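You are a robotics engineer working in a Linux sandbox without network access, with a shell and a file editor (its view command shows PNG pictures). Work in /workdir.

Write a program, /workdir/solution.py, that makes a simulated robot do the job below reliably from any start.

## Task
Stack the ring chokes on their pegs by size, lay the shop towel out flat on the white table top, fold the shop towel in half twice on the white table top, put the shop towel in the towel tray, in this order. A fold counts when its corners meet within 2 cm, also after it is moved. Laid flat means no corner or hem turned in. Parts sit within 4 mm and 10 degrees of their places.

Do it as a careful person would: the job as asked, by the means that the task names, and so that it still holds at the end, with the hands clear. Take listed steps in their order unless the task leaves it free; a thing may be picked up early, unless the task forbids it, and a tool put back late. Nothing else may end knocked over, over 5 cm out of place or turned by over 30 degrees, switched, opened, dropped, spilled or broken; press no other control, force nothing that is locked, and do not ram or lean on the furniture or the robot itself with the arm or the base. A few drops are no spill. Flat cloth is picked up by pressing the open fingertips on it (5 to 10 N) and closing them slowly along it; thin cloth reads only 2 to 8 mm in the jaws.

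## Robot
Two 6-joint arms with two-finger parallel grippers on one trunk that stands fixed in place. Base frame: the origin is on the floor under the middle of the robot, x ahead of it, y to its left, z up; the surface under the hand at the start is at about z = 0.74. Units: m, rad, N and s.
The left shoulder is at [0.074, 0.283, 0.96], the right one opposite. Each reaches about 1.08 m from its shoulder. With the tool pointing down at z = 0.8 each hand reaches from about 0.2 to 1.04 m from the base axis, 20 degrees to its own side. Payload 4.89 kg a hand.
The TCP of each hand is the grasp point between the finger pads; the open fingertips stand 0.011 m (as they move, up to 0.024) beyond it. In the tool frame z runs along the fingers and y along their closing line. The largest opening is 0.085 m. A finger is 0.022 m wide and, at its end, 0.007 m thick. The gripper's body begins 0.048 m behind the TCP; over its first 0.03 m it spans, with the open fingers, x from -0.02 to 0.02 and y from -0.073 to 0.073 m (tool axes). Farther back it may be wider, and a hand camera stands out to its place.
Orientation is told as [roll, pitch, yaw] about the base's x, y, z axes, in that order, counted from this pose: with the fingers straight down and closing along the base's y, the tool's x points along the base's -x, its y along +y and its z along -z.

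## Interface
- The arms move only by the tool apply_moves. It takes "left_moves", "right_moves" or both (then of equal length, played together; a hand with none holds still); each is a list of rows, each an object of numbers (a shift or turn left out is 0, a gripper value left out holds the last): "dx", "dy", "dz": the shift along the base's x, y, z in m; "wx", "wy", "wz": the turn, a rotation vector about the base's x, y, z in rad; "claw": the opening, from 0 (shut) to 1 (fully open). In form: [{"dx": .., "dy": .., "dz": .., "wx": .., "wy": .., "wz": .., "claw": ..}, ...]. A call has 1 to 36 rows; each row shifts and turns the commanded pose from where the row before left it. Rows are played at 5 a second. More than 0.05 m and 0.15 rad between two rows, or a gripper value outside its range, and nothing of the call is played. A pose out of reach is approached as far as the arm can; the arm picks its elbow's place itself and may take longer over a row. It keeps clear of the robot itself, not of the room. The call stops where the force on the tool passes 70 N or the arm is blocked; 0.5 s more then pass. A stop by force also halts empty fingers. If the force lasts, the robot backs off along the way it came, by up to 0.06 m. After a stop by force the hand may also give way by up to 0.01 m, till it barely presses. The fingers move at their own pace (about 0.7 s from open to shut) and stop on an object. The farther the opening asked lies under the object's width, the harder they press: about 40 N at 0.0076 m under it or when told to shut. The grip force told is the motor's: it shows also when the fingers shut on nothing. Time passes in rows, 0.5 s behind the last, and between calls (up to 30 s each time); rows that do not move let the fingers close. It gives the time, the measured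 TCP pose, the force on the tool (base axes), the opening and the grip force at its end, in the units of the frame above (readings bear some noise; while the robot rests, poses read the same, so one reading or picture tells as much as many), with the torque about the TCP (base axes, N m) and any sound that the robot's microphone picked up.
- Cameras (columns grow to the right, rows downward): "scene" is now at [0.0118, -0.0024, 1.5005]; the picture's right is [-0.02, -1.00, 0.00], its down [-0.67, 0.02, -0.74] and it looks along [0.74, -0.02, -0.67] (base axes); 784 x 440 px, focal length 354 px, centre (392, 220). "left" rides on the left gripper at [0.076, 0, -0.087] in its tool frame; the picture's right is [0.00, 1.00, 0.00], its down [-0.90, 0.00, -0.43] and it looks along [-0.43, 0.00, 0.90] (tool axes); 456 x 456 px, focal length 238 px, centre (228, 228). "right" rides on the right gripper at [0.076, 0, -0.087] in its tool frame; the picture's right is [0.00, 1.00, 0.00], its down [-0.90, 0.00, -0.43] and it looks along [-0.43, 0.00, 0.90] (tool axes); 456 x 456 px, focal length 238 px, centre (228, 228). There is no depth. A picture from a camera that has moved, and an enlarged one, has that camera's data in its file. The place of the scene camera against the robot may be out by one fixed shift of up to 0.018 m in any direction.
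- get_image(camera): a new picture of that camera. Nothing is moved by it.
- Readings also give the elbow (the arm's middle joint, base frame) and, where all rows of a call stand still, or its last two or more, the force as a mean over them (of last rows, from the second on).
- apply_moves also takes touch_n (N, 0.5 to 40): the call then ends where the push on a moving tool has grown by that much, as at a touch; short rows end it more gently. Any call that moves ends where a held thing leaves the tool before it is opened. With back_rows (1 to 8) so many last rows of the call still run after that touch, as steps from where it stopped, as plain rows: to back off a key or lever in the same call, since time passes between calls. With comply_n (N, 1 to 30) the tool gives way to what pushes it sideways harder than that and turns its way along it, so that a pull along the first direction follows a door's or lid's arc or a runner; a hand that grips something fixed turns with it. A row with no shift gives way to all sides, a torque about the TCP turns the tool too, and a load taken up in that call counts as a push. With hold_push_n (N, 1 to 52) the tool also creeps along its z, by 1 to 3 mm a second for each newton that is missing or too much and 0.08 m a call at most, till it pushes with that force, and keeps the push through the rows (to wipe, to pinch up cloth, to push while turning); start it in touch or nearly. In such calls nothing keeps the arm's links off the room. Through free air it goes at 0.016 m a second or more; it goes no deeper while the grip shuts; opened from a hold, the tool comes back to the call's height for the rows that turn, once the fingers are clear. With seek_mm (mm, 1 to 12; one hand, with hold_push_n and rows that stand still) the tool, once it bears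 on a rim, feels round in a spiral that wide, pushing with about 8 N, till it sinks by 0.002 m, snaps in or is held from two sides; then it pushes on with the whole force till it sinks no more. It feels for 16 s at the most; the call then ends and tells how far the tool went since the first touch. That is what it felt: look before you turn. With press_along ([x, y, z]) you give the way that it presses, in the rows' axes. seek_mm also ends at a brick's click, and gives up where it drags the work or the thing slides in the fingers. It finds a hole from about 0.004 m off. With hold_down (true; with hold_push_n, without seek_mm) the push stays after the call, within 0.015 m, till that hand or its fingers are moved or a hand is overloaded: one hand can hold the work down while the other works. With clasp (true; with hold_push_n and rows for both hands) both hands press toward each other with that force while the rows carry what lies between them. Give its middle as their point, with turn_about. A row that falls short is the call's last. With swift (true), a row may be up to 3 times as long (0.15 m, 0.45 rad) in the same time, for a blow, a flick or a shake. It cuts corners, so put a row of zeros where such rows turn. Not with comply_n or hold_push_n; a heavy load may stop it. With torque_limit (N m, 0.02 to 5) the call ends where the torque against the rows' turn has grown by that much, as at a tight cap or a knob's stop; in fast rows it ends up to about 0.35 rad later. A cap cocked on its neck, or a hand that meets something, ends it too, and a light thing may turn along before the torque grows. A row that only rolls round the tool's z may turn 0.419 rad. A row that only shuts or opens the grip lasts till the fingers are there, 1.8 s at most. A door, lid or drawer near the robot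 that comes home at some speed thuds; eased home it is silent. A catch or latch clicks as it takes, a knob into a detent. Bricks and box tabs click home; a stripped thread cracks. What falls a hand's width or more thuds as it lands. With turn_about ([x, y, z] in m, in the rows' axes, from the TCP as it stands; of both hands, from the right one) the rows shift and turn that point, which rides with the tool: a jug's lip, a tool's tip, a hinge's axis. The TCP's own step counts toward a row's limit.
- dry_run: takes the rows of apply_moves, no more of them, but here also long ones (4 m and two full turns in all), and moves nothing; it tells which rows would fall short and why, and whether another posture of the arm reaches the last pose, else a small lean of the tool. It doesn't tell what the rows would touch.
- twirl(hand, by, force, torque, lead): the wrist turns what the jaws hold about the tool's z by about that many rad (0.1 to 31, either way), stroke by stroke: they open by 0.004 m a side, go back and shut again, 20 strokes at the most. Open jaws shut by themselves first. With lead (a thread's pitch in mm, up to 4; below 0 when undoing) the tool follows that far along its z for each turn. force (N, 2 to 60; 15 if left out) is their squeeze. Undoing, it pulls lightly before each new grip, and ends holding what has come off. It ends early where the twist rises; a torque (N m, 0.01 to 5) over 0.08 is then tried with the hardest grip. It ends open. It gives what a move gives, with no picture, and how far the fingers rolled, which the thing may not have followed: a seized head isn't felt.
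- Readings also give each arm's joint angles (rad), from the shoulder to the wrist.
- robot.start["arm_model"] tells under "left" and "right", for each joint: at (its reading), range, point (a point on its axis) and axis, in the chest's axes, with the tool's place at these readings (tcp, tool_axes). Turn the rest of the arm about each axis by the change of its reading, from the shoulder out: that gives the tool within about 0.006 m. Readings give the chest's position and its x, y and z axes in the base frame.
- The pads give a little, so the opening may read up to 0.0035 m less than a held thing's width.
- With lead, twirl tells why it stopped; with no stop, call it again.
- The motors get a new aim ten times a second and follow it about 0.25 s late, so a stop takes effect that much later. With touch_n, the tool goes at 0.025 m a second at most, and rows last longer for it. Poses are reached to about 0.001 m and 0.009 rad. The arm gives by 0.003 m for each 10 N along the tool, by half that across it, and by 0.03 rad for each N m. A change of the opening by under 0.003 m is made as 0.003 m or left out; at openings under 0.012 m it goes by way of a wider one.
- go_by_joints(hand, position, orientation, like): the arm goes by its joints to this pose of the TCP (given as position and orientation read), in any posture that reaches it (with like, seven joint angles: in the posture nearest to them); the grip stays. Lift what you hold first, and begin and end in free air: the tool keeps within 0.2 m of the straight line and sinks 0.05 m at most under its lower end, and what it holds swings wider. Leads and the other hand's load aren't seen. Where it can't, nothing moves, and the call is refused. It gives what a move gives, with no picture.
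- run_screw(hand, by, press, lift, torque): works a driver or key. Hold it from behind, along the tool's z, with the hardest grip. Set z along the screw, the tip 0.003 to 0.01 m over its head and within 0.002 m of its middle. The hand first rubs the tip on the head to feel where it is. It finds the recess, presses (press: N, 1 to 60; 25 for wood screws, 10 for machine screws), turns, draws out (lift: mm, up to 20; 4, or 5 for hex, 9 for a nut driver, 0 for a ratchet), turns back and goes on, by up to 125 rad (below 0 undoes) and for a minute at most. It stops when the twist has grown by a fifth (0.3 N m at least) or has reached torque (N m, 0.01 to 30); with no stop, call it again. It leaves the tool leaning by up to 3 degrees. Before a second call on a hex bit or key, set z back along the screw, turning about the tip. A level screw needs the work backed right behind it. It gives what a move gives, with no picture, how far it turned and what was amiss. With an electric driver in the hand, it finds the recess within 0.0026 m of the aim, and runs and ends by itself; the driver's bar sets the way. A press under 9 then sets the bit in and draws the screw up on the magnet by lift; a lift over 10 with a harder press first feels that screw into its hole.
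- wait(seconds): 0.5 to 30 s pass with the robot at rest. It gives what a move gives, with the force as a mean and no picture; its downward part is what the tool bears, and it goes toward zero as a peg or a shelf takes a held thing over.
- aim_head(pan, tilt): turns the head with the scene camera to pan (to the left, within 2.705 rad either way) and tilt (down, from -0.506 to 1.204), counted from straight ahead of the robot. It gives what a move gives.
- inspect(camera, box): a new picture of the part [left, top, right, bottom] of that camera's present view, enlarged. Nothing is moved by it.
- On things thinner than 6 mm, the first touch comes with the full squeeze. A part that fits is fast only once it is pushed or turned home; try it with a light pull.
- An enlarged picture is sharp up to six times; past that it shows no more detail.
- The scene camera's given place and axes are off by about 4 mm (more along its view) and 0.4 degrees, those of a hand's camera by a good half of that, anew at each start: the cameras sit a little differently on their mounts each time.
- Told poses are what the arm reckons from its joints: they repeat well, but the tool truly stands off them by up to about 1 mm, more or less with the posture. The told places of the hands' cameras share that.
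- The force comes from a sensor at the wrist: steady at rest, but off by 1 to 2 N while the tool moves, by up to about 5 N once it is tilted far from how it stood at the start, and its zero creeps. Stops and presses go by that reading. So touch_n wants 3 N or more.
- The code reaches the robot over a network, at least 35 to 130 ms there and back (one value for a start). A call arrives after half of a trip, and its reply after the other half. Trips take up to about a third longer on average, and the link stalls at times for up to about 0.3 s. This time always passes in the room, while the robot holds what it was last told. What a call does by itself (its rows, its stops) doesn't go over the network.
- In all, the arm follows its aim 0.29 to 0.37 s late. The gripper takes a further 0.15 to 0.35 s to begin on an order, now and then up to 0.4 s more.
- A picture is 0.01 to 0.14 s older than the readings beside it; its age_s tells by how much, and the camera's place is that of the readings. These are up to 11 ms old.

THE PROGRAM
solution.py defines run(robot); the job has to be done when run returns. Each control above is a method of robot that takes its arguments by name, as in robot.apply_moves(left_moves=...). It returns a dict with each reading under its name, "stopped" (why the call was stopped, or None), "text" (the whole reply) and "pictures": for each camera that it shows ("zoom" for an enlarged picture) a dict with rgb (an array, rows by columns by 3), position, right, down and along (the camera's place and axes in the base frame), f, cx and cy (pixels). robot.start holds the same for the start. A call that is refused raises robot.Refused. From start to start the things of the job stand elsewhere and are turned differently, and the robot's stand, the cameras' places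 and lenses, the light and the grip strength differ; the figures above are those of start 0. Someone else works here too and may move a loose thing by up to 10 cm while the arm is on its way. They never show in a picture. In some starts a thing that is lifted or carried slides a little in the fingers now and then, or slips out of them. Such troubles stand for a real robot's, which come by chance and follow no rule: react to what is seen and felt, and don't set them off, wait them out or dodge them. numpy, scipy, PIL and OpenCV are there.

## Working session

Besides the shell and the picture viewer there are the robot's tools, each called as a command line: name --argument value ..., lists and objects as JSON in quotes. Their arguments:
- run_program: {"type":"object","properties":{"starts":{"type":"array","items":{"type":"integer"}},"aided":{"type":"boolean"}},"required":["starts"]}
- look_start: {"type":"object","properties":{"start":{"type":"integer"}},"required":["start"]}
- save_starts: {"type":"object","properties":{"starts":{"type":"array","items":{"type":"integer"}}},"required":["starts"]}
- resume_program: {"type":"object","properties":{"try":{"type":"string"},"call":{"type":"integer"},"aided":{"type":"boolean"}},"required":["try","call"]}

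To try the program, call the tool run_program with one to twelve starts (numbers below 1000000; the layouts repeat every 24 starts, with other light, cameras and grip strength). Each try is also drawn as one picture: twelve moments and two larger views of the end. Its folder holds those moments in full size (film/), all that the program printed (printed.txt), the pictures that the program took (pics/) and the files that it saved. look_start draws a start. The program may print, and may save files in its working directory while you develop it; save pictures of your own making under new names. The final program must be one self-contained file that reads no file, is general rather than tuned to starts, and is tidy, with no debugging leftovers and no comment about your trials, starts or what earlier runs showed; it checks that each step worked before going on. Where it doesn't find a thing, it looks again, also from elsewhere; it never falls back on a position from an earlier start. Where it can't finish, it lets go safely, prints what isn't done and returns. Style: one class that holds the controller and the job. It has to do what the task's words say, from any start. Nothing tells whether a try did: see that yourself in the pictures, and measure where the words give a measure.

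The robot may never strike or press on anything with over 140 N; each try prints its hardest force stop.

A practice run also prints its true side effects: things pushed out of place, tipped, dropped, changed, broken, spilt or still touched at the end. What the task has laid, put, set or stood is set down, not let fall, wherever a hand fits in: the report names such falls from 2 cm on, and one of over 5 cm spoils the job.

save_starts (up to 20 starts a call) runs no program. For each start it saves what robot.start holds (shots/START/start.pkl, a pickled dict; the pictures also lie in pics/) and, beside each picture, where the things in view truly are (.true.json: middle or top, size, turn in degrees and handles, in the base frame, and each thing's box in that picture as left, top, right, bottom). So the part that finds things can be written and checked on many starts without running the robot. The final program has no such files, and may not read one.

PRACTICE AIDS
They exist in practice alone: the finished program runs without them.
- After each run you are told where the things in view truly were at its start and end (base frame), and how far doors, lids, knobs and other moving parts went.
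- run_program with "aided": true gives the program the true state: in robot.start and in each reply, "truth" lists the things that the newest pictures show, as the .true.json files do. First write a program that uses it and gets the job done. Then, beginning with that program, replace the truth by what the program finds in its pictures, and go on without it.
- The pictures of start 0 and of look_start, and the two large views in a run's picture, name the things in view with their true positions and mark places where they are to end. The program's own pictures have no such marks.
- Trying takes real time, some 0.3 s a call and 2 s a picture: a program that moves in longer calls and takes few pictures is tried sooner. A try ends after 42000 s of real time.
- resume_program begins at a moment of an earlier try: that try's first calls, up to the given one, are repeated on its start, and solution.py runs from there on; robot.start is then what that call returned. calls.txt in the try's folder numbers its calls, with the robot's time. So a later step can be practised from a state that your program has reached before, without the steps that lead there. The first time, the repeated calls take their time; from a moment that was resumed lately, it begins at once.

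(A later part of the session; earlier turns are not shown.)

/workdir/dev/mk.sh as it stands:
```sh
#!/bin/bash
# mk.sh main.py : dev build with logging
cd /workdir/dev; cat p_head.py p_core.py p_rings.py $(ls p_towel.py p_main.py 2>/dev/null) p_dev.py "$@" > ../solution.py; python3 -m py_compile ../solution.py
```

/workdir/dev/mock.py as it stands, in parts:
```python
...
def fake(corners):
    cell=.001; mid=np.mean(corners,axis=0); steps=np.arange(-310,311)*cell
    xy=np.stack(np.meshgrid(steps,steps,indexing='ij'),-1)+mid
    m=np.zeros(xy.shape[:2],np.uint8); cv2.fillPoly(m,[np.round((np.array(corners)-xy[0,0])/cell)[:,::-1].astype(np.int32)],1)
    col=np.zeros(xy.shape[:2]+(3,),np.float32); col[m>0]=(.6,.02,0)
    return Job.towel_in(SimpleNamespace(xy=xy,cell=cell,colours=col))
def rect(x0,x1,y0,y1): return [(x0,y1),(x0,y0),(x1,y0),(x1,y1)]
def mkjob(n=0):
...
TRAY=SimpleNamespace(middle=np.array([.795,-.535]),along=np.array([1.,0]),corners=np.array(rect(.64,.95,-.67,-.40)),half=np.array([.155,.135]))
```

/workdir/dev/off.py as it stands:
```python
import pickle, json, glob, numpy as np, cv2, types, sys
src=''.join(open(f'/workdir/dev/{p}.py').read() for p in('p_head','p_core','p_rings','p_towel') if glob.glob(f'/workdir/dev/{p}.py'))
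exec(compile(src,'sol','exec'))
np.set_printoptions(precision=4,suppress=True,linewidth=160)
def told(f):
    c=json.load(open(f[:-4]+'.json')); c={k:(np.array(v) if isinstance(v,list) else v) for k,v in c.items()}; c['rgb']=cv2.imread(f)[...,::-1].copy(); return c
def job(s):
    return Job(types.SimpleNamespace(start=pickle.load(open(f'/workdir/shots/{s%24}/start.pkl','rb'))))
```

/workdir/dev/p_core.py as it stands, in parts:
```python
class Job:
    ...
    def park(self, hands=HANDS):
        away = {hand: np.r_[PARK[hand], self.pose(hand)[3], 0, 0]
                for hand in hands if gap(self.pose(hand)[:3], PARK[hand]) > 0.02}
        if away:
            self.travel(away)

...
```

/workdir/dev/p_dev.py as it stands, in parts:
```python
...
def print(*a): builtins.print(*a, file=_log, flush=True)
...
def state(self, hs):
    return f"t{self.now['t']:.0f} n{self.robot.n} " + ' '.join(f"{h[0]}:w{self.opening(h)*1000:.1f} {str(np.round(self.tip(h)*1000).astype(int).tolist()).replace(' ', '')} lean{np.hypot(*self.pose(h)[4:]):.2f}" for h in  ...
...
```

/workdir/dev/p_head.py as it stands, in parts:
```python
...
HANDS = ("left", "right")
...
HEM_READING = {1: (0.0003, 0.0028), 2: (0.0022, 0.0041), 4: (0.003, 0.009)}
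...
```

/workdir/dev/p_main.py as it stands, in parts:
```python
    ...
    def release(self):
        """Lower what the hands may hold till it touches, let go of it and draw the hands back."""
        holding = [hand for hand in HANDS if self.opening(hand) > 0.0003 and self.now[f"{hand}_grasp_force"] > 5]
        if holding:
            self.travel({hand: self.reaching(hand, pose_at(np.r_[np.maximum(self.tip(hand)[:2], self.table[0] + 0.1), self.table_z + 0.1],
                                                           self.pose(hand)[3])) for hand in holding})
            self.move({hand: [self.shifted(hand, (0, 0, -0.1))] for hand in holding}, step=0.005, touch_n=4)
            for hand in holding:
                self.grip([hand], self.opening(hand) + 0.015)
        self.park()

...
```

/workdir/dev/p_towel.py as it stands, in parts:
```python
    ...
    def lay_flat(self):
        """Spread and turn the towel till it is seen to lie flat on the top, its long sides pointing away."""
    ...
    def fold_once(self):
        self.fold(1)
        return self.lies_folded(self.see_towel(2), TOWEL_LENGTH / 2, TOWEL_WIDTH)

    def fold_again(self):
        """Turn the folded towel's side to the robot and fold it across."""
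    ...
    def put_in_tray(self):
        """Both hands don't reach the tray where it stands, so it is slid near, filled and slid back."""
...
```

```bash
cd /workdir/dev && sed -i "s/for p in('p_head','p_core','p_rings','p_towel')/for p in('p_head','p_core','p_rings','p_towel','p_main')/" off.py && cat > t10.py <<'E'
from mock import *
j=mkjob(); j.robot.verbose=len(sys.argv)>1; j.park(); j.tray=TRAY; j.edge=j.felt_edge=.59; j.robot.n=0; j.vs_tray=lambda:''
j.peek=lambda tag,*a:print('  ',tag,j.state(HANDS))
for h in HANDS: j.robot.st[h+'_grasp_force']=0
def seq(*T):
    T=list(T); j.see_towel=lambda *a:fake(T.pop(0))
def sh(x0,x1,y0,y1): return [(x0,y1),(x0,y0),(x1,y0+.016),(x1,y1+.016)]
seq(rect(.64,.96,-.25,0),rect(.64,.96,-.25,0),rect(.56,.89,-.25,0),rect(.6,.92,-.25,0),rect(.573,.89,-.25,0),rect(.64,.99,-.33,.1),rect(.61,1.03,-.25,.1),rect(.61,1.03,-.25,.1),rect(.573,1.0,-.25,.1),rect(.588,1.047,-.27,.08),rect(.6,1.058,-.25,.1)); print('F'); t=j.lay_flat()
seq(sh(.6,1.058,-.27,.08),sh(.573,1.031,-.27,.08),rect(.80,1.031,-.25,.1)); print('fold1'); print(j.fold_once())
HEM_READING[2]=HEM_READING[4]=(0,1)
P=rect(.74,.92,-.14,.09)
seq(rect(.80,1.031,-.25,.1),rect(.61,.96,-.14,.09),rect(.61,.96,-.14,.09),rect(.576,.926,-.14,.09),P,P); print('fold2'); print(j.fold_again())
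def tray(y): return SimpleNamespace(middle=np.array([.795,y]),along=np.array([1.,0]),half=np.array([.151,.13]))
TT=[tray(-.535),tray(-.535),tray(-.215),tray(-.215),tray(-.215),tray(-.535)]; j.see_tray=lambda:TT.pop(0)
I=rect(.7,.88,-.33,-.1)
seq(P,rect(.61,.79,-.045,.185),rect(.56,.74,-.045,.185),I,I); print('tray'); print(j.put_in_tray())
print(j.now['t'])
E
python3 t10.py | cut -c1-190; cd ..; dev/mk.sh
```

```text
F
  shape [-102. -141. -102. -141.] 0.5 [1. 1. 1. 1.] 0 
  ends [ 640.  -21.  640. -230.] 
  press l:[675, -21, 745] yaw-1.57 lean[0. 0.] r:[675, -230, 745] yaw1.57 lean[0. 0.] [np.float64(0.0), np.float64(0.0)]
  slid l:[610, 50, 745] yaw-1.57 lean[0. 0.] r:[610, -159, 745] yaw1.57 lean[0. 0.] None
  ends [ 560.  -21.  560. -230.] 
  draw back 0.045
  press l:[865, -25, 745] yaw-1.57 lean[ 0.13 -0.07] r:[865, -225, 745] yaw1.57 lean[0. 0.] [np.float64(0.0), np.float64(0.0)]
  slid l:[910, -25, 745] yaw-1.57 lean[ 0.13 -0.07] r:[910, -225, 745] yaw1.57 lean[0. 0.] None
  ends [ 600.  -21.  600. -230.] 
  press l:[635, -21, 745] yaw-1.57 lean[0. 0.] r:[635, -230, 745] yaw1.57 lean[0. 0.] [np.float64(0.0), np.float64(0.0)]
  slid l:[610, 50, 745] yaw-1.57 lean[0. 0.] r:[610, -159, 745] yaw1.57 lean[0. 0.] None
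  ends [ 572.  -21.  572. -230.] 
   take l:[593, -21, 748] yaw-1.57 lean[0.95 0.  ] r:[593, -230, 748] yaw1.57 lean[ 0.95 -0.  ]
  taut 0.479 3.0 0.0
   laid l:[960, 80, 762] yaw-1.57 lean[0.18 0.  ] r:[960, -395, 761] yaw1.57 lean[-0. -0.]
  shape [  78. -111.   78. -111.] 0.939 [1. 1. 1. 1.] 0 
  press l:[665, 75, 745] yaw-0.78 lean[ 0.37 -0.14] r:[965, -305, 745] yaw2.36 lean[0.21 0.02] [np.float64(0.0), np.float64(0.0)]
  slid l:[1010, 61, 745] yaw-2.36 lean[ 0.37 -0.14] r:[629, -239, 745] yaw0.78 lean[0.21 0.02] None
  shape [ -2. -41.  -2. -41.] 0.917 [1. 1. 1. 1.] 0 
  ends [ 610.   79.  610. -230.] 
  press l:[645, 79, 745] yaw-1.57 lean[0. 0.] r:[645, -230, 745] yaw1.57 lean[-0. -0.] [np.float64(0.0), np.float64(0.0)]
  slid l:[610, 79, 745] yaw-1.57 lean[0. 0.] r:[610, -230, 745] yaw1.57 lean[-0. -0.] None
  ends [ 572.   79.  572. -230.] 
   take l:[593, 79, 748] yaw-1.57 lean[0.95 0.  ] r:[593, -230, 748] yaw1.57 lean[0.95 0.  ]
  taut 0.479 2.0 1.0
   laid l:[960, 80, 762] yaw-1.57 lean[0.18 0.  ] r:[960, -397, 761] yaw1.57 lean[-0.  0.]
  shape [-2. -2. -2. -2.] 1.002 [1. 1. 1. 1.] 0 
  draw back 0.017
  press l:[969, 55, 745] yaw-1.57 lean[ 0.28 -0.11] r:[970, -245, 745] yaw1.57 lean[0.09 0.02] [np.float64(0.0), np.float64(0.0)]
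  slid l:[986, 55, 745] yaw-1.57 lean[ 0.28 -0.11] r:[987, -245, 745] yaw1.57 lean[0.09 0.02] None
  shape [-2. -3. -2. -3.] 1.0 [1. 1. 1. 1.] 0 
fold1
  ends [ 600.   59.  600. -249.] 
  press l:[635, 59, 745] yaw-1.57 lean[-0.  0.] r:[635, -249, 745] yaw1.57 lean[-0. -0.] [np.float64(0.0), np.float64(0.0)]
  slid l:[610, 59, 745] yaw-1.57 lean[-0.  0.] r:[610, -249, 745] yaw1.57 lean[-0. -0.] None
  ends [ 573.   59.  573. -249.] 
   take l:[593, 59, 748] yaw-1.57 lean[0.95 0.  ] r:[593, -249, 748] yaw1.57 lean[ 0.95 -0.  ]
  plan [ 997.   70. 1011. -242.  574.   79.  574. -270. 1030. -253. 1030.   95.    0.]
   over l:[997, 70, 765] yaw-1.57 lean[0.36 0.  ] r:[1011, -242, 764] yaw1.57 lean[ 0.21 -0.  ]
  folded [-2. -1. -2. -1.] 1.011 [1. 1. 1. 1.] 0  
True
fold2
  press l:[836, 65, 745] yaw-0.78 lean[ 0.06 -0.02] r:[996, -215, 745] yaw2.36 lean[0.15 0.03] [np.float64(0.0), np.float64(0.0)]
  slid l:[920, 51, 745] yaw-2.36 lean[ 0.06 -0.02] r:[639, -110, 745] yaw0.78 lean[0.15 0.03] None
  folded [-0. -3. -1. -3.] 1.006 [1. 1. 1. 1.] 0  
  ends [ 605.   69.  610. -120.] 
  press l:[640, 70, 745] yaw-1.56 lean[-0. -0.] r:[645, -119, 745] yaw1.58 lean[ 0. -0.] [np.float64(0.0), np.float64(0.0)]
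  slid l:[610, 69, 745] yaw-1.58 lean[-0.  0.] r:[610, -120, 745] yaw1.56 lean[-0. -0.] None
  ends [ 571.   69.  576. -120.] 
   take l:[593, 69, 748] yaw-1.57 lean[0.95 0.  ] r:[593, -120, 748] yaw1.57 lean[ 0.95 -0.  ]
  plan [ 907.   72.  903. -121.  577.   90.  577. -140.  925. -139.  925.   89.    0.]
   over l:[907, 72, 765] yaw-1.57 lean[0. 0.] r:[903, -121, 765] yaw1.57 lean[ 0. -0.]
  folded [  -0. -173.   -1. -173.] 0.519 [1. 1. 1. 1.] 0  
  folded [-0.  2. -1.  2.] 1.038 [1. 1. 1. 1.] 0  
True
tray
  folded [-0.  2. -1.  2.] 1.038 [1. 1. 1. 1.] 0  
  press r:[830, -25, 732] yaw0.00 lean[ 0. -0.] [np.float64(0.0)]
  slid r:[700, 70, 732] yaw-0.00 lean[-0.  0.] None
  tray [ 795. -535.  151.  130.    0.] 
  tray [ 795. -215.  151.  130.    0.] 
  ends [610. 164. 610. -25.] 
  press l:[657, 164, 745] yaw-1.57 lean[-0.  0.] r:[657, -25, 745] yaw1.57 lean[-0. -0.] [np.float64(0.0), np.float64(0.0)]
  slid l:[607, 164, 745] yaw-1.57 lean[-0.  0.] r:[607, -25, 745] yaw1.57 lean[-0. -0.] None
  ends [560. 164. 560. -25.] 
   take l:[593, 164, 748] yaw-1.57 lean[0.95 0.  ] r:[593, -25, 748] yaw1.57 lean[ 0.95 -0.  ]
   hang l:[911, -119, 961] yaw-1.57 lean[0.58 0.  ] r:[911, -311, 960] yaw1.57 lean[ 0.55 -0.  ]
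   in l:[754, -119, 764] yaw-1.57 lean[0.4 0. ] r:[754, -311, 764] yaw1.57 lean[ 0.4 -0. ]
  within [-56. -15.]
  folded [-0.  2. -1.  2.] 1.038 [1. 1. 1. 1.] 0  
  tray [ 795. -215.  151.  130.    0.] 
  tray [ 795. -535.  151.  130.    0.] 
True
348.80000000000007
```

run_program --starts '[34,35,36,37,38,40,42,43,44,45,46,47]' --aided true

```text
start 34: the program crashed; ended at 316 s after 179 calls; force stops 0; side effects: none; picture: runs/024_start34/film.png
truly, at the start (base frame, m): large ring choke middle [0.66, 0.399, 0.749], turned -126.0 degrees; large ring choke middle [0.749, 0.258, 0.749], turned -91.0 degrees; large ring choke middle [0.738, 0.074, 0.749], turned 100.0 degrees; medium ring choke middle [0.764, 0.344, 0.748], turned -13.0 degrees; medium ring choke middle [0.779, 0.183, 0.748], turned -97.0 degrees; medium ring choke middle [0.845, 0.331, 0.748], turned 155.0 degrees; small ring choke middle [0.632, 0.116, 0.746], turned -96.0 degrees; small ring choke middle [0.772, 0.425, 0.746], turned 54.0 degrees; small ring choke middle [0.704, 0.184, 0.746], turned -69.0 degrees; shop towel middle [0.874, -0.149, 0.746], its own corners [[0.696, -0.048, 0.741], [0.717, -0.272, 0.741], [1.051, -0.263, 0.741], [1.031, -0.048, 0.741]], 45% lying open; white table top top [0.89, -0.13, 0.74], turned -90.0 degrees; towel tray top [0.795, -0.535, 0.744], turned -90.0 degrees
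truly, at the end (base frame, m): large ring choke middle [0.92, 0.309, 0.802], turned -125.0 degrees; large ring choke middle [0.919, 0.309, 0.767], turned -92.0 degrees; large ring choke middle [0.92, 0.309, 0.784], turned 100.0 degrees; medium ring choke middle [0.919, 0.239, 0.797], turned -19.0 degrees; medium ring choke middle [0.92, 0.238, 0.781], turned -96.0 degrees; medium ring choke middle [0.92, 0.239, 0.766], turned -115.0 degrees; small ring choke middle [0.92, 0.178, 0.789], turned -90.0 degrees; small ring choke middle [0.92, 0.179, 0.764], turned 54.0 degrees; small ring choke middle [0.921, 0.179, 0.777], turned -69.0 degrees; shop towel middle [0.874, -0.149, 0.746], its own corners [[0.696, -0.048, 0.741], [0.717, -0.272, 0.741], [1.051, -0.263, 0.741], [1.031, -0.048, 0.741]], 45% lying open; white table top top [0.89, -0.13, 0.74], turned -90.0 degrees; towel tray top [0.795, -0.535, 0.744], turned -90.0 degrees; towel tray middle [0.795, -0.535, 0.757], turned -90.0 degrees
Traceback (most recent call last):
  File "solution.py", line 1412, in run
    job = Job(Spy(robot)); job.work()
                           ~~~~~~~~^^
  File "solution.py", line 891, in work
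    self.see_workplace()
    ^^^^^^^^^^^^^^^^^^
AttributeError: 'Job' object has no attribute 'see_workplace'

start 35: the program crashed; ended at 296 s after 174 calls; force stops 0; side effects: none; picture: runs/024_start35/film.png
truly, at the start (base frame, m): large ring choke middle [0.645, 0.315, 0.749], turned 82.0 degrees; large ring choke middle [0.726, 0.244, 0.749], turned -90.0 degrees; large ring choke middle [0.881, 0.039, 0.749], turned -122.0 degrees; medium ring choke middle [0.639, 0.233, 0.748], turned -55.0 degrees; medium ring choke middle [0.814, 0.126, 0.748], turned -91.0 degrees; medium ring choke middle [0.967, 0.39, 0.748], turned -122.0 degrees; small ring choke middle [0.74, 0.101, 0.746], turned 152.0 degrees; small ring choke middle [0.783, 0.318, 0.746], turned -99.0 degrees; small ring choke middle [0.788, 0.252, 0.746], turned -77.0 degrees; shop towel middle [0.862, -0.175, 0.746], its own corners [[0.673, -0.093, 0.741], [0.726, -0.323, 0.741], [1.05, -0.268, 0.741], [1.005, -0.057, 0.741]], 45% lying open; white table top top [0.89, -0.13, 0.74], turned -90.0 degrees; towel tray top [0.795, -0.535, 0.744], turned -90.0 degrees
truly, at the end (base frame, m): large ring choke middle [0.92, 0.309, 0.802], turned 83.0 degrees; large ring choke middle [0.92, 0.31, 0.784], turned -90.0 degrees; large ring choke middle [0.92, 0.309, 0.767], turned -122.0 degrees; medium ring choke middle [0.92, 0.24, 0.797], turned -54.0 degrees; medium ring choke middle [0.92, 0.239, 0.781], turned -88.0 degrees; medium ring choke middle [0.92, 0.239, 0.766], turned -124.0 degrees; small ring choke middle [0.92, 0.179, 0.789], turned 152.0 degrees; small ring choke middle [0.919, 0.178, 0.764], turned -99.0 degrees; small ring choke middle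 [0.921, 0.179, 0.777], turned -24.0 degrees; shop towel middle [0.862, -0.175, 0.746], its own corners [[0.673, -0.093, 0.741], [0.726, -0.323, 0.741], [1.05, -0.268, 0.741], [1.005, -0.057, 0.741]], 45% lying open; white table top top [0.89, -0.13, 0.74], turned -90.0 degrees; towel tray top [0.795, -0.535, 0.744], turned -90.0 degrees; towel tray middle [0.795, -0.535, 0.757], turned -90.0 degrees
Traceback (most recent call last):
  File "solution.py", line 1412, in run
    job = Job(Spy(robot)); job.work()
                           ~~~~~~~~^^
  File "solution.py", line 891, in work
    self.see_workplace()
    ^^^^^^^^^^^^^^^^^^
AttributeError: 'Job' object has no attribute 'see_workplace'

start 36: the program crashed; ended at 296 s after 170 calls; force stops 0; side effects: none; picture: runs/024_start36/film.png
truly, at the start (base frame, m): large ring choke middle [0.652, 0.371, 0.749], turned -78.0 degrees; large ring choke middle [0.735, 0.246, 0.749], turned -69.0 degrees; large ring choke middle [0.784, 0.124, 0.749], turned 151.0 degrees; medium ring choke middle [0.642, 0.234, 0.748], turned -81.0 degrees; medium ring choke middle [0.753, 0.04, 0.748], turned -172.0 degrees; medium ring choke middle [0.816, 0.343, 0.748], turned -74.0 degrees; small ring choke middle [0.653, 0.167, 0.746], turned 36.0 degrees; small ring choke middle [0.737, 0.381, 0.746], turned -95.0 degrees; small ring choke middle [0.82, 0.229, 0.746], turned -113.0 degrees; shop towel middle [0.825, -0.192, 0.746], its own corners [[0.622, -0.159, 0.741], [0.731, -0.37, 0.741], [1.031, -0.237, 0.741], [0.935, -0.04, 0.741]], 46% lying open; white table top top [0.89, -0.13, 0.74], turned -90.0 degrees; towel tray top [0.795, -0.535, 0.744], turned -90.0 degrees
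truly, at the end (base frame, m): large ring choke middle [0.92, 0.309, 0.802], turned -80.0 degrees; large ring choke middle [0.92, 0.309, 0.784], turned -70.0 degrees; large ring choke middle [0.92, 0.31, 0.767], turned 151.0 degrees; medium ring choke middle [0.92, 0.24, 0.797], turned -82.0 degrees; medium ring choke middle [0.921, 0.24, 0.781], turned -173.0 degrees; medium ring choke middle [0.919, 0.239, 0.766], turned -76.0 degrees; small ring choke middle [0.92, 0.18, 0.789], turned 35.0 degrees; small ring choke middle [0.92, 0.18, 0.777], turned -93.0 degrees; small ring choke middle [0.92, 0.18, 0.764], turned -114.0 degrees; shop towel middle [0.825, -0.192, 0.746], its own corners [[0.622, -0.159, 0.741], [0.731, -0.37, 0.741], [1.031, -0.237, 0.741], [0.935, -0.04, 0.741]], 46% lying open; white table top top [0.89, -0.13, 0.74], turned -90.0 degrees; towel tray top [0.795, -0.535, 0.744], turned -90.0 degrees; towel tray middle [0.795, -0.535, 0.757], turned -90.0 degrees
Traceback (most recent call last):
  File "solution.py", line 1412, in run
    job = Job(Spy(robot)); job.work()
                           ~~~~~~~~^^
  File "solution.py", line 891, in work
    self.see_workplace()
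    ^^^^^^^^^^^^^^^^^^
AttributeError: 'Job' object has no attribute 'see_workplace'

start 37: the program crashed; ended at 355 s after 195 calls; force stops 0; side effects: none; picture: runs/024_start37/film.png
truly, at the start (base frame, m): large ring choke middle [0.696, 0.44, 0.749], turned -43.0 degrees; large ring choke middle [0.732, 0.289, 0.749], turned 160.0 degrees; large ring choke middle [0.773, 0.081, 0.749], turned -112.0 degrees; medium ring choke middle [0.646, 0.333, 0.748], turned 157.0 degrees; medium ring choke middle [0.76, 0.206, 0.748], turned -176.0 degrees; medium ring choke middle [0.818, 0.321, 0.748], turned -87.0 degrees; small ring choke middle [0.644, 0.045, 0.746], turned -60.0 degrees; small ring choke middle [0.854, 0.404, 0.746], turned 29.0 degrees; small ring choke middle [0.842, 0.258, 0.746], turned -79.0 degrees; shop towel middle [0.838, -0.106, 0.746], its own corners [[0.643, -0.043, 0.741], [0.716, -0.266, 0.741], [1.034, -0.183, 0.741], [0.97, 0.025, 0.741]], 46% lying open; white table top top [0.89, -0.13, 0.74], turned -90.0 degrees; towel tray top [0.795, -0.535, 0.744], turned -90.0 degrees; towel tray middle [0.795, -0.535, 0.757], turned -90.0 degrees
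truly, at the end (base frame, m): large ring choke middle [0.92, 0.309, 0.802], turned -44.0 degrees; large ring choke middle [0.921, 0.309, 0.784], turned 161.0 degrees; large ring choke middle [0.921, 0.309, 0.767], turned -113.0 degrees; medium ring choke middle [0.921, 0.24, 0.797], turned 163.0 degrees; medium ring choke middle [0.921, 0.239, 0.781], turned -176.0 degrees; medium ring choke middle [0.919, 0.239, 0.766], turned -90.0 degrees; small ring choke middle [0.92, 0.179, 0.789], turned -54.0 degrees; small ring choke middle [0.919, 0.179, 0.764], turned 23.0 degrees; small ring choke middle [0.92, 0.178, 0.777], turned 0.0 degrees; shop towel middle [0.838, -0.106, 0.746], its own corners [[0.643, -0.043, 0.741], [0.716, -0.266, 0.741], [1.034, -0.183, 0.741], [0.97, 0.025, 0.741]], 46% lying open; white table top top [0.89, -0.13, 0.74], turned -90.0 degrees; towel tray top [0.795, -0.535, 0.744], turned -90.0 degrees; towel tray middle [0.795, -0.535, 0.757], turned -90.0 degrees
Traceback (most recent call last):
  File "solution.py", line 1412, in run
    job = Job(Spy(robot)); job.work()
                           ~~~~~~~~^^
  File "solution.py", line 891, in work
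    self.see_workplace()
    ^^^^^^^^^^^^^^^^^^
AttributeError: 'Job' object has no attribute 'see_workplace'

start 38: the program crashed; ended at 311 s after 173 calls; force stops 0; side effects: none; picture: runs/024_start38/film.png
truly, at the start (base frame, m): large ring choke middle [0.666, 0.373, 0.749], turned -99.0 degrees; large ring choke middle [0.71, 0.279, 0.749], turned -67.0 degrees; large ring choke middle [0.788, 0.141, 0.749], turned -58.0 degrees; medium ring choke middle [0.62, 0.29, 0.748], turned -2.0 degrees; medium ring choke middle [0.683, 0.197, 0.748], turned -163.0 degrees; medium ring choke middle [0.856, 0.444, 0.748], turned 131.0 degrees; small ring choke middle [0.707, 0.059, 0.746], turned -147.0 degrees; small ring choke middle [0.76, 0.406, 0.746], turned 157.0 degrees; small ring choke middle [0.821, 0.271, 0.746], turned -73.0 degrees; shop towel middle [0.842, -0.153, 0.746], its own corners [[0.636, -0.152, 0.741], [0.774, -0.342, 0.741], [1.052, -0.168, 0.741], [0.927, 0.012, 0.741]], 46% lying open; white table top top [0.89, -0.13, 0.74], turned -90.0 degrees; towel tray top [0.795, -0.535, 0.744], turned -90.0 degrees
truly, at the end (base frame, m): large ring choke middle [0.92, 0.308, 0.802], turned -98.0 degrees; large ring choke middle [0.921, 0.309, 0.784], turned -66.0 degrees; large ring choke middle [0.92, 0.308, 0.767], turned -57.0 degrees; medium ring choke middle [0.921, 0.239, 0.797], turned -3.0 degrees; medium ring choke middle [0.921, 0.239, 0.781], turned -162.0 degrees; medium ring choke middle [0.921, 0.239, 0.766], turned 127.0 degrees; small ring choke middle [0.92, 0.178, 0.789], turned -148.0 degrees; small ring choke middle [0.92, 0.179, 0.777], turned 160.0 degrees; small ring choke middle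 [0.92, 0.179, 0.764], turned -83.0 degrees; shop towel middle [0.842, -0.153, 0.746], its own corners [[0.636, -0.152, 0.741], [0.774, -0.342, 0.741], [1.052, -0.168, 0.741], [0.927, 0.012, 0.741]], 46% lying open; white table top top [0.89, -0.13, 0.74], turned -90.0 degrees; towel tray top [0.795, -0.535, 0.744], turned -90.0 degrees; towel tray middle [0.795, -0.535, 0.757], turned -90.0 degrees
Traceback (most recent call last):
  File "solution.py", line 1412, in run
    job = Job(Spy(robot)); job.work()
                           ~~~~~~~~^^
  File "solution.py", line 891, in work
    self.see_workplace()
    ^^^^^^^^^^^^^^^^^^
AttributeError: 'Job' object has no attribute 'see_workplace'

start 40: the program crashed; ended at 329 s after 186 calls; force stops 0; side effects: none; picture: runs/024_start40/film.png
truly, at the start (base frame, m): large ring choke middle [0.657, 0.394, 0.749], turned -148.0 degrees; large ring choke middle [0.743, 0.261, 0.749], turned 16.0 degrees; large ring choke middle [0.814, 0.03, 0.749], turned -120.0 degrees; medium ring choke middle [0.642, 0.278, 0.748], turned -96.0 degrees; medium ring choke middle [0.729, 0.13, 0.748], turned -109.0 degrees; medium ring choke middle [0.832, 0.35, 0.748], turned -53.0 degrees; small ring choke middle [0.692, 0.041, 0.746], turned 82.0 degrees; small ring choke middle [0.738, 0.367, 0.746], turned 13.0 degrees; small ring choke middle [0.806, 0.173, 0.746], turned -33.0 degrees; shop towel middle [0.844, -0.107, 0.746], its own corners [[0.65, -0.038, 0.741], [0.718, -0.265, 0.741], [1.038, -0.185, 0.741], [0.98, 0.021, 0.741]], 45% lying open; white table top top [0.89, -0.13, 0.74], turned -90.0 degrees; towel tray top [0.795, -0.535, 0.744], turned -90.0 degrees
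truly, at the end (base frame, m): large ring choke middle [0.92, 0.309, 0.802], turned -149.0 degrees; large ring choke middle [0.92, 0.31, 0.784], turned 17.0 degrees; large ring choke middle [0.92, 0.308, 0.767], turned -122.0 degrees; medium ring choke middle [0.92, 0.239, 0.797], turned -96.0 degrees; medium ring choke middle [0.92, 0.239, 0.781], turned -109.0 degrees; medium ring choke middle [0.92, 0.239, 0.766], turned -91.0 degrees; small ring choke middle [0.919, 0.179, 0.789], turned 82.0 degrees; small ring choke middle [0.919, 0.179, 0.777], turned 18.0 degrees; small ring choke middle [0.92, 0.179, 0.764], turned -36.0 degrees; shop towel middle [0.844, -0.107, 0.746], its own corners [[0.65, -0.038, 0.741], [0.718, -0.265, 0.741], [1.038, -0.185, 0.741], [0.98, 0.021, 0.741]], 45% lying open; white table top top [0.89, -0.13, 0.74], turned -90.0 degrees; towel tray top [0.795, -0.535, 0.744], turned -90.0 degrees; towel tray middle [0.795, -0.535, 0.757], turned -90.0 degrees
Traceback (most recent call last):
  File "solution.py", line 1412, in run
    job = Job(Spy(robot)); job.work()
                           ~~~~~~~~^^
  File "solution.py", line 891, in work
    self.see_workplace()
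    ^^^^^^^^^^^^^^^^^^
AttributeError: 'Job' object has no attribute 'see_workplace'

start 42: the program crashed; ended at 335 s after 192 calls; force stops 0; side effects: none; picture: runs/024_start42/film.png
truly, at the start (base frame, m): large ring choke middle [0.746, 0.45, 0.749], turned -136.0 degrees; large ring choke middle [0.657, 0.201, 0.749], turned 10.0 degrees; large ring choke middle [0.842, 0.153, 0.749], turned 131.0 degrees; medium ring choke middle [0.642, 0.297, 0.748], turned -137.0 degrees; medium ring choke middle [0.824, 0.065, 0.748], turned 116.0 degrees; medium ring choke middle [0.733, 0.228, 0.748], turned -178.0 degrees; small ring choke middle [0.651, 0.132, 0.746], turned -169.0 degrees; small ring choke middle [0.721, 0.297, 0.746], turned -65.0 degrees; small ring choke middle [0.83, 0.306, 0.746], turned -179.0 degrees; shop towel middle [0.862, -0.11, 0.746], its own corners [[0.669, -0.04, 0.741], [0.735, -0.266, 0.741], [1.055, -0.192, 0.741], [0.998, 0.017, 0.741]], 46% lying open; white table top top [0.89, -0.13, 0.74], turned -90.0 degrees; towel tray top [0.795, -0.535, 0.744], turned -90.0 degrees
truly, at the end (base frame, m): large ring choke middle [0.92, 0.308, 0.784], turned -136.0 degrees; large ring choke middle [0.92, 0.309, 0.802], turned 10.0 degrees; large ring choke middle [0.92, 0.309, 0.767], turned -162.0 degrees; medium ring choke middle [0.919, 0.24, 0.797], turned -135.0 degrees; medium ring choke middle [0.921, 0.238, 0.766], turned 117.0 degrees; medium ring choke middle [0.92, 0.239, 0.781], turned -178.0 degrees; small ring choke middle [0.92, 0.178, 0.789], turned -167.0 degrees; small ring choke middle [0.92, 0.178, 0.777], turned -65.0 degrees; small ring choke middle [0.919, 0.179, 0.764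], turned 105.0 degrees; shop towel middle [0.862, -0.11, 0.746], its own corners [[0.669, -0.04, 0.741], [0.735, -0.266, 0.741], [1.055, -0.192, 0.741], [0.998, 0.017, 0.741]], 46% lying open; white table top top [0.89, -0.13, 0.74], turned -90.0 degrees; towel tray top [0.795, -0.535, 0.744], turned -90.0 degrees; towel tray middle [0.795, -0.535, 0.757], turned -90.0 degrees
Traceback (most recent call last):
  File "solution.py", line 1412, in run
    job = Job(Spy(robot)); job.work()
                           ~~~~~~~~^^
  File "solution.py", line 891, in work
    self.see_workplace()
    ^^^^^^^^^^^^^^^^^^
AttributeError: 'Job' object has no attribute 'see_workplace'

start 43: the program crashed; ended at 316 s after 180 calls; force stops 0; side effects: none; picture: runs/024_start43/film.png
truly, at the start (base frame, m): large ring choke middle [0.643, 0.408, 0.749], turned 143.0 degrees; large ring choke middle [0.727, 0.248, 0.749], turned -80.0 degrees; large ring choke middle [0.916, 0.09, 0.749], turned 24.0 degrees; medium ring choke middle [0.652, 0.248, 0.748], turned -95.0 degrees; medium ring choke middle [0.781, 0.105, 0.748], turned -111.0 degrees; medium ring choke middle [0.815, 0.391, 0.748], turned 139.0 degrees; small ring choke middle [0.665, 0.023, 0.746], turned -103.0 degrees; small ring choke middle [0.703, 0.33, 0.746], turned 133.0 degrees; small ring choke middle [0.807, 0.227, 0.746], turned 139.0 degrees; shop towel middle [0.826, -0.113, 0.746], its own corners [[0.626, -0.067, 0.741], [0.718, -0.283, 0.741], [1.028, -0.172, 0.741], [0.947, 0.03, 0.741]], 45% lying open; white table top top [0.89, -0.13, 0.74], turned -90.0 degrees; towel tray top [0.795, -0.535, 0.744], turned -90.0 degrees
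truly, at the end (base frame, m): large ring choke middle [0.92, 0.308, 0.802], turned 142.0 degrees; large ring choke middle [0.921, 0.309, 0.784], turned -39.0 degrees; large ring choke middle [0.92, 0.308, 0.767], turned 23.0 degrees; medium ring choke middle [0.92, 0.238, 0.797], turned -89.0 degrees; medium ring choke middle [0.92, 0.238, 0.781], turned -111.0 degrees; medium ring choke middle [0.92, 0.238, 0.766], turned 138.0 degrees; small ring choke middle [0.919, 0.179, 0.789], turned -103.0 degrees; small ring choke middle [0.919, 0.179, 0.777], turned 131.0 degrees; small ring choke middle [0.919, 0.179, 0.764], turned 138.0 degrees; shop towel middle [0.826, -0.113, 0.746], its own corners [[0.626, -0.067, 0.741], [0.718, -0.283, 0.741], [1.028, -0.172, 0.741], [0.947, 0.03, 0.741]], 45% lying open; white table top top [0.89, -0.13, 0.74], turned -90.0 degrees; towel tray top [0.795, -0.535, 0.744], turned -90.0 degrees; towel tray middle [0.795, -0.535, 0.757], turned -90.0 degrees
Traceback (most recent call last):
  File "solution.py", line 1412, in run
    job = Job(Spy(robot)); job.work()
                           ~~~~~~~~^^
  File "solution.py", line 891, in work
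    self.see_workplace()
    ^^^^^^^^^^^^^^^^^^
AttributeError: 'Job' object has no attribute 'see_workplace'

start 44: the program crashed; ended at 373 s after 213 calls; force stops 1, the hardest at 70 N; side effects: none; picture: runs/024_start44/film.png
truly, at the start (base frame, m): large ring choke middle [0.715, 0.406, 0.749], turned -78.0 degrees; large ring choke middle [0.748, 0.195, 0.749], turned -94.0 degrees; large ring choke middle [0.857, 0.019, 0.749], turned -167.0 degrees; medium ring choke middle [0.664, 0.282, 0.748], turned -132.0 degrees; medium ring choke middle [0.76, 0.095, 0.748], turned 117.0 degrees; medium ring choke middle [0.823, 0.281, 0.748], turned -76.0 degrees; small ring choke middle [0.637, 0.116, 0.746], turned -120.0 degrees; small ring choke middle [0.808, 0.374, 0.746], turned -45.0 degrees; small ring choke middle [0.855, 0.105, 0.746], turned -167.0 degrees; shop towel middle [0.873, -0.108, 0.746], its own corners [[0.689, -0.019, 0.741], [0.731, -0.25, 0.741], [1.058, -0.207, 0.741], [1.021, 0.005, 0.741]], 45% lying open; white table top top [0.89, -0.13, 0.74], turned -90.0 degrees; towel tray top [0.795, -0.535, 0.744], turned -90.0 degrees; towel tray middle [0.795, -0.535, 0.757], turned -90.0 degrees
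truly, at the end (base frame, m): large ring choke middle [0.921, 0.309, 0.802], turned -90.0 degrees; large ring choke middle [0.921, 0.309, 0.784], turned -90.0 degrees; large ring choke middle [0.92, 0.31, 0.767], turned -160.0 degrees; medium ring choke middle [0.92, 0.24, 0.797], turned -126.0 degrees; medium ring choke middle [0.919, 0.24, 0.781], turned 121.0 degrees; medium ring choke middle [0.92, 0.239, 0.766], turned -25.0 degrees; small ring choke middle [0.919, 0.178, 0.789], turned -126.0 degrees; small ring choke middle [0.92, 0.179, 0.777], turned -45.0 degrees; small ring choke middle [0.919, 0.179, 0.764], turned -161.0 degrees; shop towel middle [0.873, -0.108, 0.746], its own corners [[0.689, -0.019, 0.741], [0.731, -0.25, 0.741], [1.058, -0.207, 0.741], [1.021, 0.005, 0.741]], 45% lying open; white table top top [0.89, -0.13, 0.74], turned -90.0 degrees; towel tray top [0.795, -0.535, 0.744], turned -90.0 degrees; towel tray middle [0.795, -0.535, 0.757], turned -90.0 degrees
Traceback (most recent call last):
  File "solution.py", line 1412, in run
    job = Job(Spy(robot)); job.work()
                           ~~~~~~~~^^
  File "solution.py", line 891, in work
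    self.see_workplace()
    ^^^^^^^^^^^^^^^^^^
AttributeError: 'Job' object has no attribute 'see_workplace'

start 45: the program crashed; ended at 301 s after 171 calls; force stops 0; side effects: none; picture: runs/024_start45/film.png
truly, at the start (base frame, m): large ring choke middle [0.655, 0.394, 0.749], turned -17.0 degrees; large ring choke middle [0.785, 0.306, 0.749], turned 104.0 degrees; large ring choke middle [0.858, 0.124, 0.749], turned -56.0 degrees; medium ring choke middle [0.654, 0.277, 0.748], turned 40.0 degrees; medium ring choke middle [0.747, 0.089, 0.748], turned -98.0 degrees; medium ring choke middle [0.927, 0.392, 0.748], turned -138.0 degrees; small ring choke middle [0.636, 0.125, 0.746], turned 151.0 degrees; small ring choke middle [0.738, 0.373, 0.746], turned 175.0 degrees; small ring choke middle [0.697, 0.199, 0.746], turned 131.0 degrees; shop towel middle [0.799, -0.091, 0.746], its own corners [[0.613, -0.003, 0.741], [0.662, -0.239, 0.741], [0.983, -0.192, 0.741], [0.946, 0.024, 0.741]], 46% lying open; white table top top [0.89, -0.13, 0.74], turned -90.0 degrees; towel tray top [0.795, -0.535, 0.744], turned -90.0 degrees
truly, at the end (base frame, m): large ring choke middle [0.919, 0.309, 0.802], turned -18.0 degrees; large ring choke middle [0.919, 0.308, 0.784], turned 104.0 degrees; large ring choke middle [0.919, 0.309, 0.767], turned -50.0 degrees; medium ring choke middle [0.919, 0.239, 0.797], turned 40.0 degrees; medium ring choke middle [0.92, 0.239, 0.781], turned -98.0 degrees; medium ring choke middle [0.92, 0.239, 0.766], turned -107.0 degrees; small ring choke middle [0.92, 0.178, 0.789], turned 151.0 degrees; small ring choke middle [0.92, 0.178, 0.764], turned 175.0 degrees; small ring choke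 middle [0.92, 0.178, 0.777], turned 126.0 degrees; shop towel middle [0.799, -0.091, 0.746], its own corners [[0.613, -0.003, 0.741], [0.662, -0.239, 0.741], [0.983, -0.192, 0.741], [0.946, 0.024, 0.741]], 46% lying open; white table top top [0.89, -0.13, 0.74], turned -90.0 degrees; towel tray top [0.795, -0.535, 0.744], turned -90.0 degrees; towel tray middle [0.795, -0.535, 0.757], turned -90.0 degrees
Traceback (most recent call last):
  File "solution.py", line 1412, in run
    job = Job(Spy(robot)); job.work()
                           ~~~~~~~~^^
  File "solution.py", line 891, in work
    self.see_workplace()
    ^^^^^^^^^^^^^^^^^^
AttributeError: 'Job' object has no attribute 'see_workplace'

start 46: the program crashed; ended at 310 s after 173 calls; force stops 0; side effects: none; picture: runs/024_start46/film.png
truly, at the start (base frame, m): large ring choke middle [0.678, 0.329, 0.749], turned -83.0 degrees; large ring choke middle [0.74, 0.228, 0.749], turned -89.0 degrees; large ring choke middle [0.835, 0.11, 0.749], turned -110.0 degrees; medium ring choke middle [0.653, 0.251, 0.748], turned -94.0 degrees; medium ring choke middle [0.684, 0.022, 0.748], turned 162.0 degrees; medium ring choke middle [0.758, 0.322, 0.748], turned -115.0 degrees; small ring choke middle [0.631, 0.09, 0.746], turned 129.0 degrees; small ring choke middle [0.709, 0.421, 0.746], turned 165.0 degrees; small ring choke middle [0.826, 0.227, 0.746], turned -97.0 degrees; shop towel middle [0.835, -0.102, 0.746], its own corners [[0.631, -0.09, 0.741], [0.757, -0.288, 0.741], [1.044, -0.128, 0.741], [0.931, 0.058, 0.741]], 46% lying open; white table top top [0.89, -0.13, 0.74], turned -90.0 degrees; towel tray top [0.795, -0.535, 0.744], turned -90.0 degrees; towel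 tray middle [0.795, -0.535, 0.757], turned -90.0 degrees
truly, at the end (base frame, m): large ring choke middle [0.921, 0.309, 0.802], turned -83.0 degrees; large ring choke middle [0.921, 0.309, 0.784], turned -90.0 degrees; large ring choke middle [0.921, 0.309, 0.767], turned -112.0 degrees; medium ring choke middle [0.92, 0.239, 0.797], turned -93.0 degrees; medium ring choke middle [0.921, 0.239, 0.781], turned 162.0 degrees; medium ring choke middle [0.92, 0.239, 0.766], turned -114.0 degrees; small ring choke middle [0.919, 0.179, 0.789], turned 128.0 degrees; small ring choke middle [0.919, 0.179, 0.777], turned 164.0 degrees; small ring choke middle [0.92, 0.179, 0.764], turned -48.0 degrees; shop towel middle [0.835, -0.102, 0.746], its own corners [[0.631, -0.09, 0.741], [0.757, -0.288, 0.741], [1.044, -0.128, 0.741], [0.931, 0.058, 0.741]], 46% lying open; white table top top [0.89, -0.13, 0.74], turned -90.0 degrees; towel tray top [0.795, -0.535, 0.744], turned -90.0 degrees; towel tray middle [0.795, -0.535, 0.757], turned -90.0 degrees
Traceback (most recent call last):
  File "solution.py", line 1412, in run
    job = Job(Spy(robot)); job.work()
                           ~~~~~~~~^^
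  File "solution.py", line 891, in work
    self.see_workplace()
    ^^^^^^^^^^^^^^^^^^
AttributeError: 'Job' object has no attribute 'see_workplace'

start 47: the program crashed; ended at 313 s after 175 calls; force stops 0; side effects: none; picture: runs/024_start47/film.png
truly, at the start (base frame, m): large ring choke middle [0.703, 0.489, 0.749], turned -166.0 degrees; large ring choke middle [0.723, 0.301, 0.749], turned -103.0 degrees; large ring choke middle [0.897, 0.106, 0.749], turned -62.0 degrees; medium ring choke middle [0.647, 0.312, 0.748], turned 90.0 degrees; medium ring choke middle [0.781, 0.112, 0.748], turned -71.0 degrees; medium ring choke middle [0.863, 0.433, 0.748], turned -146.0 degrees; small ring choke middle [0.703, 0.138, 0.746], turned 145.0 degrees; small ring choke middle [0.789, 0.416, 0.746], turned -131.0 degrees; small ring choke middle [0.798, 0.318, 0.746], turned 24.0 degrees; shop towel middle [0.806, -0.041, 0.747], its own corners [[0.603, -0.006, 0.741], [0.714, -0.22, 0.741], [1.012, -0.089, 0.742], [0.928, 0.098, 0.758]], 46% lying open; white table top top [0.89, -0.08, 0.74], turned -90.0 degrees; towel tray top [0.795, -0.485, 0.744], turned -90.0 degrees
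truly, at the end (base frame, m): large ring choke middle [0.92, 0.359, 0.784], turned -166.0 degrees; large ring choke middle [0.92, 0.359, 0.767], turned -124.0 degrees; large ring choke middle [0.92, 0.359, 0.802], turned -62.0 degrees; medium ring choke middle [0.92, 0.29, 0.797], turned 91.0 degrees; medium ring choke middle [0.92, 0.289, 0.781], turned -70.0 degrees; medium ring choke middle [0.92, 0.289, 0.766], turned -146.0 degrees; small ring choke middle [0.919, 0.229, 0.789], turned 145.0 degrees; small ring choke middle [0.92, 0.229, 0.777], turned -131.0 degrees; small ring choke middle [0.921, 0.229, 0.764], turned 20.0 degrees; shop towel middle [0.806, -0.049, 0.748], its own corners [[0.603, -0.007, 0.741], [0.714, -0.22, 0.741], [1.012, -0.089, 0.743], [0.932, 0.036, 0.741]], 42% lying open; white table top top [0.89, -0.08, 0.74], turned -90.0 degrees; towel tray top [0.795, -0.485, 0.744], turned -90.0 degrees; towel tray middle [0.795, -0.485, 0.757], turned -90.0 degrees
Traceback (most recent call last):
  File "solution.py", line 1412, in run
    job = Job(Spy(robot)); job.work()
                           ~~~~~~~~^^
  File "solution.py", line 891, in work
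    self.see_workplace()
    ^^^^^^^^^^^^^^^^^^
AttributeError: 'Job' object has no attribute 'see_workplace'
```

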